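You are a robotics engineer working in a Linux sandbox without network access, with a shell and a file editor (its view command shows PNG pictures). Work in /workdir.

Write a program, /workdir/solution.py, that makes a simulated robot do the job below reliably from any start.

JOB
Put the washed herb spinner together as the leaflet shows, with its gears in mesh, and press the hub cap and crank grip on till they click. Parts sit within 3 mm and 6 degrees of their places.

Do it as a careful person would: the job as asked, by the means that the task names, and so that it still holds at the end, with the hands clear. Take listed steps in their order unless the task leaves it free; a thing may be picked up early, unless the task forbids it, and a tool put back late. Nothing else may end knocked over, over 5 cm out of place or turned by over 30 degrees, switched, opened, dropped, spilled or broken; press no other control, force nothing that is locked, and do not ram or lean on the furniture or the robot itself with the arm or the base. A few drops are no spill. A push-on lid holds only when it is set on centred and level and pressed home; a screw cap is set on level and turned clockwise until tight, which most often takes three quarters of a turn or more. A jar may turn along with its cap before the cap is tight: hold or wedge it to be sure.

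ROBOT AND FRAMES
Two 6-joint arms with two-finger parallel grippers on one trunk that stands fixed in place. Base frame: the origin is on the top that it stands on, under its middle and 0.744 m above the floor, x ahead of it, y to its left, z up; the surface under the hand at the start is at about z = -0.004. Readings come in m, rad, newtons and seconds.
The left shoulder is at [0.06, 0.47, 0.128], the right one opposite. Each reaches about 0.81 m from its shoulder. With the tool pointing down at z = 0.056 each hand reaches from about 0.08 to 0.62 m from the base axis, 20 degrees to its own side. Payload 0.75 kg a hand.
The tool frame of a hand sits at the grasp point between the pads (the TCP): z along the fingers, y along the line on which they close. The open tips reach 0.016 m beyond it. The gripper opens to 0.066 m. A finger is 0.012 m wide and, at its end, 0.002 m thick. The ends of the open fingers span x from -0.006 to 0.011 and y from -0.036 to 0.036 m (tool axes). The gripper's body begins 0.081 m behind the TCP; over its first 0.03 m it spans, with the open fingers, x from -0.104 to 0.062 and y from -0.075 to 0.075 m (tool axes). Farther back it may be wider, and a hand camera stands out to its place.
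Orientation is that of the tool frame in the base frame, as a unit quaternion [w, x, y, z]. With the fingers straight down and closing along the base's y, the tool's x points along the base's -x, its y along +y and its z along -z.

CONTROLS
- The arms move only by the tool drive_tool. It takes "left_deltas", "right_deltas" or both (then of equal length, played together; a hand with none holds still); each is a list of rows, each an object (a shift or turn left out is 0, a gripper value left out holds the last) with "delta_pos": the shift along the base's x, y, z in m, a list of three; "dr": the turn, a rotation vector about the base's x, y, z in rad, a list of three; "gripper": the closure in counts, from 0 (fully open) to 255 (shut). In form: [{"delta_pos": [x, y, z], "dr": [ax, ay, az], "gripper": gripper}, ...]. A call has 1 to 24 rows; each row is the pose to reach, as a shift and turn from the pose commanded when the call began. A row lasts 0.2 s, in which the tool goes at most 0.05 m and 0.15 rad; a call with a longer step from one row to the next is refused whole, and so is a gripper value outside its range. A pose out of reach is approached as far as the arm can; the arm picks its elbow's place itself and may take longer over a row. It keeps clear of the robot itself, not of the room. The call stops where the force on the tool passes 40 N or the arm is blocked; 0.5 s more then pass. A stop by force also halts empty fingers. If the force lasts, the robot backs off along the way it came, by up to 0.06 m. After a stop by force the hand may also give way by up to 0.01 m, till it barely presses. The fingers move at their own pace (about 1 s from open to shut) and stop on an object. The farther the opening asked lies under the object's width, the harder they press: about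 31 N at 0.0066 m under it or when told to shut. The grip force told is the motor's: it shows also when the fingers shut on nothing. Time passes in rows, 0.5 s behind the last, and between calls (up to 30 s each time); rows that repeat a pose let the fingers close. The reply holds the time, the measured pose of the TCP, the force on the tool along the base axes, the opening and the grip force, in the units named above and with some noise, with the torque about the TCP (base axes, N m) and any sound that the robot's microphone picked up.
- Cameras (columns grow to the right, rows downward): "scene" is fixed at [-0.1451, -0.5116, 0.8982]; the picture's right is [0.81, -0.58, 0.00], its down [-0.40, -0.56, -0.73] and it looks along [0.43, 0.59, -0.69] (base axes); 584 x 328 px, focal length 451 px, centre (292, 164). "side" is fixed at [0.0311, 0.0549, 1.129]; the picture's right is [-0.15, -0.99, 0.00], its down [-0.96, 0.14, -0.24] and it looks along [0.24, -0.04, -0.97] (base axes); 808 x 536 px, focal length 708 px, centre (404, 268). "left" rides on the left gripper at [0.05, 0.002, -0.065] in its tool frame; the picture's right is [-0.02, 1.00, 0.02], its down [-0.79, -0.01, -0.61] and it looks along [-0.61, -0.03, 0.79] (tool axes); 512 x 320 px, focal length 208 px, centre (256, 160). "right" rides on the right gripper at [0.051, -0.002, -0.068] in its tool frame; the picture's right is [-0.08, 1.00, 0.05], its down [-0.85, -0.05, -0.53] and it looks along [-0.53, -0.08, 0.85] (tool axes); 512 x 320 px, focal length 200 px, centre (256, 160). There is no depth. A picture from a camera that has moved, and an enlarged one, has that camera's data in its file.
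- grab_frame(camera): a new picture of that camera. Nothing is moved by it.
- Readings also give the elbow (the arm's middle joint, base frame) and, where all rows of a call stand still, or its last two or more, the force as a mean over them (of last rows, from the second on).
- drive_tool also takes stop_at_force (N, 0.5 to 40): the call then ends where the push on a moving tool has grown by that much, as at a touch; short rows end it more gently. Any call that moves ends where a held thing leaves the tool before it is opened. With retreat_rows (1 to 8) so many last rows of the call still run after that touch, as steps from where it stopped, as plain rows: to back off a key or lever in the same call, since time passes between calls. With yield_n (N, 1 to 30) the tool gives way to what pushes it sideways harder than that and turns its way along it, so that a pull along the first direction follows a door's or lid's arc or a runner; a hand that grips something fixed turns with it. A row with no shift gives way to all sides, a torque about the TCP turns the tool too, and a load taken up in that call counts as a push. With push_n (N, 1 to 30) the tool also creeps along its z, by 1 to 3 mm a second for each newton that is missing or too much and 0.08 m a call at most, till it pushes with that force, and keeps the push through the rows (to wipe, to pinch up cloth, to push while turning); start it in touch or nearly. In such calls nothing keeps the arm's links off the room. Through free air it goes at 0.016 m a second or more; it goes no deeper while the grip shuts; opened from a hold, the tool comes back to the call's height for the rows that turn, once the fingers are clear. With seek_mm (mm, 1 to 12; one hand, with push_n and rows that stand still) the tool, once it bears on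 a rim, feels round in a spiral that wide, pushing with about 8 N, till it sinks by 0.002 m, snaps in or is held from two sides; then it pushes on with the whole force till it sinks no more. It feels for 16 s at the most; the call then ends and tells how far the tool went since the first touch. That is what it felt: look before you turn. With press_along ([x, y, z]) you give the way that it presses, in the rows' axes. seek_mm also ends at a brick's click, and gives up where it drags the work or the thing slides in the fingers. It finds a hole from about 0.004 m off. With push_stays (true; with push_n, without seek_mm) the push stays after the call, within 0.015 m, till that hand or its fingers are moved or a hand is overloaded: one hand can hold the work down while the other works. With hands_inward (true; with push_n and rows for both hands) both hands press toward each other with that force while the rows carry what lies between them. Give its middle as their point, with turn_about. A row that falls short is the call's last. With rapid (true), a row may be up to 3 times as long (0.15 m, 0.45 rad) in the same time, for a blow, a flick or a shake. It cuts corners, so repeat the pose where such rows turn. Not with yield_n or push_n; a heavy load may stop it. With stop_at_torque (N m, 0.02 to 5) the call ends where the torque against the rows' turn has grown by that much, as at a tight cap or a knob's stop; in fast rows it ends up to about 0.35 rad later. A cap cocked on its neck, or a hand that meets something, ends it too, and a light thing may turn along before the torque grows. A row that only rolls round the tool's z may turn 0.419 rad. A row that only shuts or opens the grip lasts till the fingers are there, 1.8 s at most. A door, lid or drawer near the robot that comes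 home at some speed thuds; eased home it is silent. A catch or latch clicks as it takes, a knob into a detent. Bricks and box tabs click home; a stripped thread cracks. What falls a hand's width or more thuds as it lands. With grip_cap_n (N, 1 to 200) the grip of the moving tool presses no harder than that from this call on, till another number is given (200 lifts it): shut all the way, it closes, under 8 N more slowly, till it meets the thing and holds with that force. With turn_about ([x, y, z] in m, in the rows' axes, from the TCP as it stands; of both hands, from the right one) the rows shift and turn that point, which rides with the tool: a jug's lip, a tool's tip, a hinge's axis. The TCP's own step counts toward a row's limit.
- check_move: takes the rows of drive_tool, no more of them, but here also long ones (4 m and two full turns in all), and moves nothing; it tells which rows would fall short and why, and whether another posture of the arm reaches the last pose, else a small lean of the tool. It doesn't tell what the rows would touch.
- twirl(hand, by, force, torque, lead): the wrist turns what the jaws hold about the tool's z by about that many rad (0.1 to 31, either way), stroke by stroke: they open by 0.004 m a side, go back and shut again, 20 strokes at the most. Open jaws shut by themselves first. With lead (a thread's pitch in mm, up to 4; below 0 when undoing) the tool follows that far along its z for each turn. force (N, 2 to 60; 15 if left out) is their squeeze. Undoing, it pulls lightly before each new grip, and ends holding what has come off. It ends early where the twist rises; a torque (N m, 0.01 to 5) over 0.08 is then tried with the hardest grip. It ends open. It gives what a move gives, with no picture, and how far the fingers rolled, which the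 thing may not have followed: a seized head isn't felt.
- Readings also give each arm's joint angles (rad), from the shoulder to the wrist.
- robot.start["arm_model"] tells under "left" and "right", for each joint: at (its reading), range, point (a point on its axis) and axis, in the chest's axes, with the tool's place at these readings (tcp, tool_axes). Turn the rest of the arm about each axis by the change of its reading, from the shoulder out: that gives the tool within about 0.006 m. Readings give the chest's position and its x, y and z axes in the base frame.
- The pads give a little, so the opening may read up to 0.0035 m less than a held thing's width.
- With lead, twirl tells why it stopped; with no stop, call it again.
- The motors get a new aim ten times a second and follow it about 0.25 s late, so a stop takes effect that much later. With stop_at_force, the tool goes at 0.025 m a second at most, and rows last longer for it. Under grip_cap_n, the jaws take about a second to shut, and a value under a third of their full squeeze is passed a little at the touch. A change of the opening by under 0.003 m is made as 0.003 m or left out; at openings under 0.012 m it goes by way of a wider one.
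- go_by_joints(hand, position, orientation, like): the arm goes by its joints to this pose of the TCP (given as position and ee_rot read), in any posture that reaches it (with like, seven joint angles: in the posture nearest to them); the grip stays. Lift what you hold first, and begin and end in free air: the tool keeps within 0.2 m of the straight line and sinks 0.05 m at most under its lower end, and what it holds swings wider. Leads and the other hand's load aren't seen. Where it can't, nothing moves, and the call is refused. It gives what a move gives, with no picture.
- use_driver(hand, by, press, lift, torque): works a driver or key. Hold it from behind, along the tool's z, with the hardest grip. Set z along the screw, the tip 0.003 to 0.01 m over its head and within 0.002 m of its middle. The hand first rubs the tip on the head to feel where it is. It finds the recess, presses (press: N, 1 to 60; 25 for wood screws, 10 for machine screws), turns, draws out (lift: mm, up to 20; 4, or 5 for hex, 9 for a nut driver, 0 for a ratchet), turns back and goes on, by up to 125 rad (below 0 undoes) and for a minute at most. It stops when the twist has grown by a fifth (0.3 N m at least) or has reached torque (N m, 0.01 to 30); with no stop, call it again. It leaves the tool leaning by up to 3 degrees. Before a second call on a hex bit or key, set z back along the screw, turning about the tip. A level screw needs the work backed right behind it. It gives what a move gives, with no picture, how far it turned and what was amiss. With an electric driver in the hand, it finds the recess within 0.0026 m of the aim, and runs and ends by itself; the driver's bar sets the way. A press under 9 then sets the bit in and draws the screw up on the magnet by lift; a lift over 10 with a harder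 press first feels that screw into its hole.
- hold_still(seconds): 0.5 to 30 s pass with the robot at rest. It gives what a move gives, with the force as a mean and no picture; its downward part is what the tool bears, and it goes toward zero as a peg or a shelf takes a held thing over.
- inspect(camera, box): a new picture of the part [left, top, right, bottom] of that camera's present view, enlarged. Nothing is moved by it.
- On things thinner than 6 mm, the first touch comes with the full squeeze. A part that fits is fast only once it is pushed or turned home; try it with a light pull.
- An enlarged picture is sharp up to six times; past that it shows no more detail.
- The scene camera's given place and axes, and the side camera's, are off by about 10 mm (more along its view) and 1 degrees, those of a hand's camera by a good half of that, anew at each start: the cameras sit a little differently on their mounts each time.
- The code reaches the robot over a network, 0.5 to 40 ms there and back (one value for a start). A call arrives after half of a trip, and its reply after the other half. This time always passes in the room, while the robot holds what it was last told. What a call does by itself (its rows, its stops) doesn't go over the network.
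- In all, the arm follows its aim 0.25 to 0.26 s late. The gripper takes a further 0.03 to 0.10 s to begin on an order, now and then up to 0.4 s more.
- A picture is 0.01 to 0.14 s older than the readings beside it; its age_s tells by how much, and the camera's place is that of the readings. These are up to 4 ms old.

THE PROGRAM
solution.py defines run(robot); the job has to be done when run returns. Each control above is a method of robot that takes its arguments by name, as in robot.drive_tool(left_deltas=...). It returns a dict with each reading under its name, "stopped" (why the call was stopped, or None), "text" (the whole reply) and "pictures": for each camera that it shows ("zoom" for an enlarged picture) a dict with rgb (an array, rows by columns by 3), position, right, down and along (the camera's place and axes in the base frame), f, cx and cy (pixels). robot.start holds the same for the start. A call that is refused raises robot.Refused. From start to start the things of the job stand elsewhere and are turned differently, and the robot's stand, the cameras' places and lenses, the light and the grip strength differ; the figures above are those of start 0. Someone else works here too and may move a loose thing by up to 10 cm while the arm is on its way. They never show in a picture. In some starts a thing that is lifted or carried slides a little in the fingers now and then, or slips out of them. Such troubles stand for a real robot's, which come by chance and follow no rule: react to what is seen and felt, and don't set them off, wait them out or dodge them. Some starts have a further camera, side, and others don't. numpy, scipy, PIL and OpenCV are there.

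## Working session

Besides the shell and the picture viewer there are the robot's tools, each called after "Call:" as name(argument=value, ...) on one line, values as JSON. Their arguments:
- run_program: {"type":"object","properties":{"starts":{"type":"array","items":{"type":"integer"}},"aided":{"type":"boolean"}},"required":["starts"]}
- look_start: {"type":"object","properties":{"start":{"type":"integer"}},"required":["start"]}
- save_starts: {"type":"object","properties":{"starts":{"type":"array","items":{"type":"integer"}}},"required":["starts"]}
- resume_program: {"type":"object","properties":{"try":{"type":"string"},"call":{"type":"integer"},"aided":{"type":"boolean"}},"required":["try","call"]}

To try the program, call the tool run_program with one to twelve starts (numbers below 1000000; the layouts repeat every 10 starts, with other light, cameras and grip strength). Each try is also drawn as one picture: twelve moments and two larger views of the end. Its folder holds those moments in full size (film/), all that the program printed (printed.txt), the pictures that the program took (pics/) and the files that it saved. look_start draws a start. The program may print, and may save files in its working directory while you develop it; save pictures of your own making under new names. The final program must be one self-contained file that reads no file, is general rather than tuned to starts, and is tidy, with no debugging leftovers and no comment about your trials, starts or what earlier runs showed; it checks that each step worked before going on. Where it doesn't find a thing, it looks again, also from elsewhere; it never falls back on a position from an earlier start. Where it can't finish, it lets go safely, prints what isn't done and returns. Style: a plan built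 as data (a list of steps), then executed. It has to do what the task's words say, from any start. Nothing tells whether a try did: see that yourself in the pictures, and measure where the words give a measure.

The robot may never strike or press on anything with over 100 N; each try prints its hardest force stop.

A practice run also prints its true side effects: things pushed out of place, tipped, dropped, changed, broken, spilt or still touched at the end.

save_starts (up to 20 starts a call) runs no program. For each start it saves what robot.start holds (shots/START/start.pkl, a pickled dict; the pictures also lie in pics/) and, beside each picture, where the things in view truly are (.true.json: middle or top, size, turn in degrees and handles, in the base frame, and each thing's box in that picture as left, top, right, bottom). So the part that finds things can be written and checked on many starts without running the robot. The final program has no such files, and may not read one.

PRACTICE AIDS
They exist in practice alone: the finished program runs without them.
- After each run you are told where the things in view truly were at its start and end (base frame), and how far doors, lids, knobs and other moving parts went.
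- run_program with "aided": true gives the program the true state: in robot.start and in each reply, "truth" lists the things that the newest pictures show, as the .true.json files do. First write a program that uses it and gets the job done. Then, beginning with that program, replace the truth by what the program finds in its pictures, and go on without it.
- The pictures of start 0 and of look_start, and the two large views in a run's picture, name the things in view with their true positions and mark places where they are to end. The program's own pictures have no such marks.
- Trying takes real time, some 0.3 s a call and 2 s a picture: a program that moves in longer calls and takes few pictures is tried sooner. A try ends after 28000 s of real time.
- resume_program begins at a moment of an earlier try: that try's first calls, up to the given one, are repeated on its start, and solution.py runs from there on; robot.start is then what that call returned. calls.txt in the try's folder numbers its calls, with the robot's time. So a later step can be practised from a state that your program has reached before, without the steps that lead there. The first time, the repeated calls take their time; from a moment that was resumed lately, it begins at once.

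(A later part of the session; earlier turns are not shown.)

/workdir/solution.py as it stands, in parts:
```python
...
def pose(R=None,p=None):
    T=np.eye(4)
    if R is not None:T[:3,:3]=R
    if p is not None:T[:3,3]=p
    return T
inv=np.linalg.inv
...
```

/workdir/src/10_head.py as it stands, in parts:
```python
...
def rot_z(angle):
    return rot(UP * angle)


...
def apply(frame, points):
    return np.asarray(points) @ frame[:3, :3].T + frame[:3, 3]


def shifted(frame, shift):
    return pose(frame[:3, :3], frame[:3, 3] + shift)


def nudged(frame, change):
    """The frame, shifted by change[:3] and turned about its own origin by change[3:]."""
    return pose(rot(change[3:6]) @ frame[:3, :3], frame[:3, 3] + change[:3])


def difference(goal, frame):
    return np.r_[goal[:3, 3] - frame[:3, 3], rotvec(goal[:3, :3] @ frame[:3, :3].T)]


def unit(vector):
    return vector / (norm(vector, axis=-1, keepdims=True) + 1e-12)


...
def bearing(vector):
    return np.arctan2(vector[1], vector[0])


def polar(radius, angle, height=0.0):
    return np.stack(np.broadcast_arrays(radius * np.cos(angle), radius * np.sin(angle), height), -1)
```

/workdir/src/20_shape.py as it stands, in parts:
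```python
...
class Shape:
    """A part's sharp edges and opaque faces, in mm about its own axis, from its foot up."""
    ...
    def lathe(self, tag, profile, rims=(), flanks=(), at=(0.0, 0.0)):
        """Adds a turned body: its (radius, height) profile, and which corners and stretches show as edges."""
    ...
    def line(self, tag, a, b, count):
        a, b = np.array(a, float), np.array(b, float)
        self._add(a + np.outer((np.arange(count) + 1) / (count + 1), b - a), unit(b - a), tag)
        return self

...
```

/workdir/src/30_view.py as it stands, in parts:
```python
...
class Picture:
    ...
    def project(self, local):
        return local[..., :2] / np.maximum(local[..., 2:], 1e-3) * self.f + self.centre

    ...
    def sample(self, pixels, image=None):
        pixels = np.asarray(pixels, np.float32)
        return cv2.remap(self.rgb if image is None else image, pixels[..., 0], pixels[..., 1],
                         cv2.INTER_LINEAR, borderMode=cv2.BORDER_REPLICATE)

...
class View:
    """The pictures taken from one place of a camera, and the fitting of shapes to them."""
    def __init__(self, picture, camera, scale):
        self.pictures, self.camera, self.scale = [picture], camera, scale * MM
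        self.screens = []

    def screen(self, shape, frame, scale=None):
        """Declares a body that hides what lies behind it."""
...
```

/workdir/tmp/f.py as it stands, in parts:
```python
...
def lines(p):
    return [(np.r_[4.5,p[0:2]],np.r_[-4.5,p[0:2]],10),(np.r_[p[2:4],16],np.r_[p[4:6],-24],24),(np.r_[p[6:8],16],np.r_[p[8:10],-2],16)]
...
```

View /workdir/tmp/a.png

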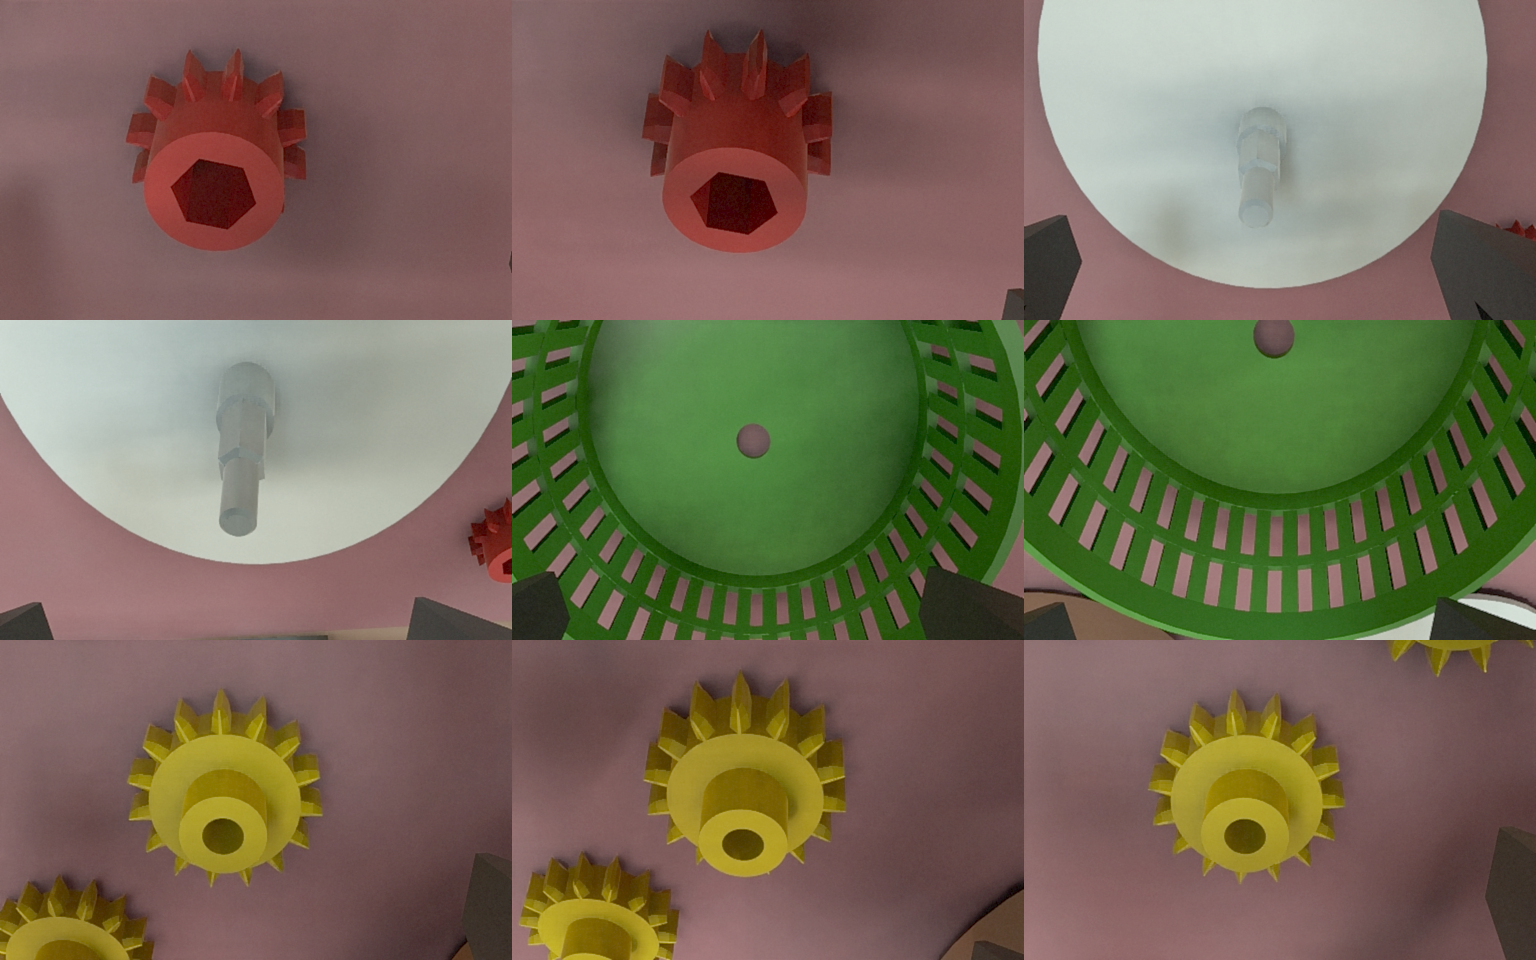

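```bash
cd /workdir && cat > src/25_parts.py <<'EOF'
class Fingers(Shape):
    """The outline of both fingers as the hand's camera sees it, in mm in the tool frame."""
    EDGES = (((6.5, 0, 15), (-2, 0, 15), 10), ((-1.99, -0.23, 16), (-16.86, 3.93, -24), 24),
             ((7.3, 0.78, 16), (10.84, 8.85, -2), 16))

    def __init__(self, opening):
        super().__init__()
        self.half = opening / MM / 2
        for side in (-1, 1):
            for a, b, count in self.EDGES:
                self.line("finger", self.place(a, side), self.place(b, side), count)

    def place(self, point, side):
        return np.add(point, (0, self.half, 0)) * (1, side, 1)

    def hides(self, points, eye):
        hidden = np.zeros(len(points), bool)
        for side in (-1, 1):
            inside = (side * points[:, 1] > self.half) | (points[:, 0] < 3)
            for a, b, _ in self.EDGES:
                normal = unit(np.cross(self.place(a, side) - eye, self.place(b, side) - eye))
                inside &= (points - eye) @ normal * np.sign((self.place((2, 2, 4), side) - eye) @ normal) > 0.01
            hidden |= inside
        return hidden


def add_hexagon(shape, radius, top, foot=None):
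    corners = (np.arange(7) + 0.5) * 60 * DEG
    for a, b in zip(corners, corners[1:]):
        shape.line("hex", polar(radius, a, top), polar(radius, b, top), 6)
        if foot is not None:
            shape.line("hex", polar(radius, a, top), polar(radius, a, foot), 10)
    return shape


def add_teeth(shape, count, root, tip):
    for angle in np.arange(count) * 2 * np.pi / count:
        turn = rot_z(angle)
        shape.line("teeth", turn @ (root, 0, 9), turn @ (tip, 0, 9), 3)
        for side in (-1, 1):
            shape.line("teeth", turn @ (tip, 0.4 * side, 1.5), turn @ (tip, 0.4 * side, 7.5), 2)
            shape.line("teeth", turn @ (root, 1.5 * side, 1.5), turn @ (tip, 0.4 * side, 1.5), 2)
    return shape


def lid_shape():
    shape = Shape().lathe("body", [(78.75, 3), (78.75, 15), (52.3, 15), (52.3, 27), (50.4, 27), (49, 25.4),
                                   (49, 15), (7.5, 15), (7.5, 12)], range(8))
    for angle in np.arange(3) * 120 * DEG:
        shape.lathe("pins", [(3, 15), (3, 28.2), (2.2, 29), (0, 29)], (0, 1, 2), (0,), polar(PIN_CIRCLE, angle))
    return shape


PIN_CIRCLE, CRANK_ARM = 27.0, 36.0
SHAPES = {
    "bowl": Shape().lathe("body", [(64.6, 2), (74.77, 82), (71.66, 82), (62, 4), (0, 4)], (1, 2), (0,))
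                   .lathe("body", [(26, 4), (26, 9), (5, 9), (5, 14.5), (1.5, 18), (0, 18)], (1, 2, 3, 4), (2, 3)),
    "basket": Shape().lathe("body", [(54.8, 0), (63.75, 62), (60.7, 62), (51.9, 4), (5.5, 4), (5.5, 0)],
                            range(5), (0,)),
    "drive plate": add_hexagon(
        Shape().lathe("body", [(63.8, 6), (63.8, 9), (7, 9)], (0, 1))
               .lathe("shaft", [(7, 9), (7, 21), (4.9, 21), (4.9, 39), (4, 39), (4, 54), (3, 55), (0, 55)],
                      (0, 1, 4, 5, 6), (0, 4)), 5.8, 39, 21),
    "lid": lid_shape(),
    "pinion": add_teeth(add_hexagon(
        Shape().lathe("body", [(9.78, 0), (9.78, 9), (9.78, 18), (6.3, 18), (6.3, 0)], (2,), (1,)), 6.1, 18),
        12, 9.78, 14),
    "idler": add_teeth(
        Shape().lathe("body", [(12.8, 0), (12.8, 9), (7, 9), (7, 18), (3.27, 18), (3.27, 0)], (1, 2, 3, 4), (2,)),
        15, 12.8, 17),
    "crank wheel": Shape().lathe("body", [(48.3, 1.7), (48.3, 23), (47.35, 24.1), (4.45, 24.1), (4.45, 20)],
                                 range(4), (0,))
                          .lathe("pins", [(6.5, 24.1), (6.5, 27), (5, 27), (5, 43), (4, 44), (0, 44)],
                                 range(5), (2,), (CRANK_ARM, 0)),
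    "hub cap": Shape().lathe("body", [(11, 0), (11, 12), (9, 14), (0, 14)], range(3), (0,)),
    "crank grip": Shape().lathe("body", [(10.45, 0), (10.45, 25), (7.5, 28), (0, 28)], range(3), (0,)),
}


EOF
cat > src/40_arm.py <<'EOF'
# ---------------------------------------------------------------- the arms

class Setback(Exception):
    """A step did not work out and has to be begun again."""


class Chain:
    """The kinematics of one arm."""
    JOINTS = [0, 1, 3, 4, 5, 6]

    def __init__(self, start, side):
        model, chest = start["arm_model"][side], np.array(start["chest position"])
        self.rest, self.limits, points, axes = (np.array(model[key], float)[self.JOINTS]
                                                for key in ("at", "range", "point", "axis"))
        self.points, self.axes = points + chest, unit(axes)
        self.spins = np.array([np.cross(np.eye(3), axis) for axis in self.axes])
        self.rest_tool = pose(Rotation.from_matrix(np.array(model["tool_axes"]).T).as_matrix(), model["tcp"] + chest)
        self.shoulder = self.points[1]

    def links(self, joints):
        turns = (joints - self.rest)[:, None, None]
        turns = np.eye(3) + np.sin(turns) * self.spins + (1 - np.cos(turns)) * self.spins @ self.spins
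        frames = [np.eye(4)]
        for turn, point in zip(turns, self.points):
            frames.append(frames[-1] @ pose(turn, point - turn @ point))
        return np.array(frames[1:])

    def forward(self, joints):
        return self.links(joints)[-1] @ self.rest_tool

    def jacobian(self, joints):
        frames = self.links(joints)
        axes = np.einsum("kij,kj->ki", frames[:, :3, :3], self.axes)
        points = np.einsum("kij,kj->ki", frames[:, :3, :3], self.points) + frames[:, :3, 3]
        return np.c_[np.cross(axes, (frames[-1] @ self.rest_tool)[:3, 3] - points), axes].T

    def inverse(self, goal, joints):
        for _ in range(25):
            error = difference(goal, self.forward(joints))
            if np.abs(error).max() < 1e-6:
                break
            slope = self.jacobian(joints)
            step = np.linalg.solve(slope.T @ slope + 1e-5 * np.eye(6), slope.T @ error)
            joints = joints + step * min(1, 0.5 / np.abs(step).max())
        return joints


class Arm:
    """One arm with its gripper and camera. Its moves take up the joints' friction in advance."""
    FRICTION = np.array([5.0, 10.0, 7.2, 3.5, 1.8, 6.0]) * 1e-3
    FULL_OPENING = 66.1 * MM

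    def __init__(self, robot, side):
        self.robot, self.side, self.chain = robot, side, Chain(robot.start, side)
        self.offsets, self.strain, self.sag = np.zeros(6), np.zeros(6), np.zeros(6)
        self._take(robot.start)
        self.aim, self.aimed_joints = self.tool, self.reading
        self.mount = inv(self.tool) @ Picture(robot.start["pictures"][side]).camera

    def _take(self, reply):
        self.reply = reply
        self.reading = np.array(reply[self.side + "_joint angles"], float)[Chain.JOINTS]
        self.opening = reply[self.side + "_grip_width"]

    @property
    def joints(self):
        return self.reading + self.offsets

    @property
    def tool(self):
        return self.chain.forward(self.joints)

    def heading(self, point):
        return bearing(point[:2] - self.chain.shoulder[:2])

    def _drive(self, rows, **options):
        self._take(self.robot.drive_tool(**{self.side + "_deltas": rows}, **options))

    def _play(self, path, **options):
        """Sends joint aims as rows of tool poses."""
        for first in range(0, len(path), 24):
            aims = [self.chain.forward(joints) for joints in path[first:first + 24]]
            changes = [difference(aim, self.aim).tolist() for aim in aims]
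            self._drive([{"delta_pos": c[:3], "dr": c[3:]} for c in changes], **options)
            if self.reply["stopped"]:
                self.aimed_joints, self.strain = self.reading + self.sag, np.zeros(6)
                self.aim = self.chain.forward(self.aimed_joints)
                raise Setback(f"the {self.side} arm stopped: {self.reply['stopped']}")
            self.aim, self.aimed_joints = aims[-1], path[first:first + 24][-1]

    def _follow(self, path):
        """Takes the joints along a path, each aim leading by the friction in its direction of travel."""
        aims, anchor = [], path[0]
        travel = np.ptp(path, axis=0)
        for joints in path[1:]:
            moving = np.abs(joints - anchor) > np.minimum(0.5e-3, travel / 20)
            self.strain = np.where(moving, np.sign(joints - anchor) * self.FRICTION, self.strain) * (travel > 0.4e-3)
            anchor = np.where(moving, joints, anchor)
            aims.append(joints - self.offsets + self.sag + self.strain)
        self._play(aims + aims[-1:])

    def move(self, *goals, speed=0.16, touching=False):
        """Moves the tool through poses in straight lines. In touch, the deflection is not taken for sag."""
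        if not touching:
            self.sag = self.aimed_joints - self.reading - self.strain
        path = [self.aimed_joints - self.strain - self.sag + self.offsets]
        for goal in goals:
            origin = self.chain.forward(path[-1])
            change = difference(goal, origin)
            length = max(norm(change[:3]), 0.3 * norm(change[3:])) / (0.2 * speed)
            paces = np.ones(1) if length < 0.4 else np.r_[0.35, np.ones(int(length + 0.3)), 0.35]
            for share in np.cumsum(paces) / paces.sum():
                path.append(self.chain.inverse(nudged(origin, change * share), path[-1]))
        self._follow(path)

    def trim(self, point, shift, spin=0.0):
        """Shifts a point of the tool sideways by the wrist alone, whose steps are the finest."""
        self.sag = self.aimed_joints - self.reading - self.strain
        slope = self.chain.jacobian(self.joints)[:, 3:]
        sideways = slope[:3] + np.cross(slope[3:].T, point - self.tool[:3, 3]).T
        step = np.linalg.solve(np.vstack([sideways[:2], slope[5]]), np.r_[shift[:2], spin])
        self._follow([self.joints, self.joints + np.r_[0, 0, 0, step]])

    def grip(self, opening, **options):
        counts = int(np.clip(round(255 * (1 - opening / self.FULL_OPENING)), 0, 255))
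        self._drive([{"gripper": counts}] * 2, **options)

    def look(self, scale):
        """A new view of the hand's camera, in which the fingers hide what they cover."""
        reply = self.robot.grab_frame(camera=self.side)
        view = View(Picture(reply["pictures"][self.side]), self.tool @ self.mount, scale)
        view.screen(Fingers(self.opening), self.tool, MM)
        view.source = lambda box: self.robot.inspect(camera=self.side, box=box)["pictures"]["zoom"]
        return view

    def calibrate(self):
        """Finds where the camera really sits, from the dark outline of the open fingers."""
        view, fingers, tool = self.look(1.0), Fingers(self.opening), self.tool
        view.screens = []
        picture, points = view.pictures[0], view.local(apply(tool, fingers.points * MM))
        cores = np.array([fingers.place((2, 2, 4), side) for side in np.sign(fingers.points[:, 1])])
        pixels = picture.project(points)
        ahead = picture.project(view.local(apply(tool, (fingers.points + fingers.tangents) * MM)))
        inward = unit(ahead - pixels)[:, ::-1] * (2.5, -2.5)
        inward *= np.sign(((picture.project(view.local(apply(tool, cores * MM))) - pixels) * inward).sum(1))[:, None]
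        steps = np.arange(-15, 16) * MM
        shifts = np.stack(np.meshgrid(steps, steps, 1.5 * steps[::2]), -1).reshape(-1, 3)
        pixels, light = picture.project(points + shifts[:, None]), np.log(picture.rgb.max(-1) + 12)
        contrast = np.tanh(2 * (picture.sample(pixels - inward, light) - picture.sample(pixels + inward, light)))
        guess = shifted(tool, view.camera[:3, :3] @ shifts[contrast.mean(1).argmax()])
        fit = view.fit(fingers, guess, 3 * MM, 0.4 * DEG, 0.4 * DEG, reach=1.5 * MM)
        if fit.score > 0.6:
            self.mount = inv(fit.pose) @ view.camera
        return fit.score > 0.6


def facing(heading, lean=0.0):
    """The tool's axes with the fingers down, its camera looking along heading, and the tips leaning that way."""
    return rot_z(heading) @ rot((0, -lean, 0)) @ np.diag([-1.0, 1.0, -1.0])


EOF
python - <<'EOF'
s=open('/workdir/src/30_view.py').read()
s=s.replace("""        self.screens = []

    def screen""","""        self.screens, self.source = [], None

    def zoom(self, points, margin=0.0):
        \"\"\"Adds an enlarged picture of the region that holds these points.\"\"\"
        whole, local = self.pictures[0], self.local(np.atleast_2d(points))
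        pixels, rim = whole.project(local), margin * whole.f / max(local[:, 2].min(), 0.03)
        low, high = np.clip(pixels.min(0) - rim, 0, whole.size), np.clip(pixels.max(0) + rim, 0, whole.size)
        share = max(((high - low) / whole.size).max(), 1 / 6)
        if share < 0.8 and (high > low).all():
            corner = np.clip((low + high - whole.size * share) / 2, 0, whole.size * (1 - share))
            self.pictures.append(Picture(self.source(np.r_[corner, corner + whole.size * share].round(2).tolist())))

    def screen""")
open('/workdir/src/30_view.py','w').write(s)
EOF
cat > dev/x1.py <<'EOF'
import pickle
np.set_printoptions(precision=2,suppress=True,linewidth=200)
TN={'spinner bowl':'bowl','spinner basket':'basket','drive plate':'drive plate','spinner lid':'lid','pinion gear':'pinion','idler gear':'idler','crank wheel':'crank wheel','hub cap':'hub cap','crank grip':'crank grip'}
U=np.r_[[1e3]*3,[57.3]*3]
def run(robot):
    a=Arm(robot,'left');b=Arm(robot,'right');log=[]
    T=[t for t in robot.start['truth'] if t['name'] in TN]
    def rec(a):
        r=robot.grab_frame(camera=a.side)
        log.append(dict(side=a.side,q=a.reading,aimq=a.aimed_joints,strain=a.strain,mount=a.mount,pic=r['pictures'][a.side],truth=r.get('truth'),w=a.opening))
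    for c,views in ((a,[(0.33,0.42,0.26,0,0.3),(0.48,0.40,0.26,0,0.3),(0.45,0.2,0.26,0,0.4),(0.30,0.25,0.26,0,0.3),(0.25,0.05,0.26,0,0.4),(0.40,0.03,0.24,0,0.6),(0.38,0.2,0.16,0,0),(0.38,0.36,0.14,0,0)]),(b,[(0.25,-0.12,0.26,0,0.4),(0.42,-0.1,0.26,0,0.5),(0.30,0.0,0.16,0,0.2)])):
        c.move(shifted(c.tool,UP*max(0,0.26-c.tool[2,3])))
        for i,(x,y,z,h,l) in enumerate(views):
            p=np.array([x,y,z]);G=pose(facing(c.heading(p)+h,l),p);c.move(G);print(difference(c.tool,G)*U)
            if i<2:
                m=c.mount;print(c.calibrate(),difference(c.mount,m)*U)
            rec(c)
        if c is a: c.move(pose(facing(0.2),[0.25,0.5,0.28]))
    b.move(pose(facing(1),[0.25,-0.1,0.28]),pose(facing(0),[0.25,-0.45,0.28]))
    fx={c:robot.grab_frame(camera=c) for c in robot.start['pictures'] if c in('scene','side')}
    pickle.dump((robot.start,log,fx),open('log.pkl','wb'))
EOF
cat src/*.py dev/x1.py > solution.py && python -c "
import solution"
```

```text
(no output)
```

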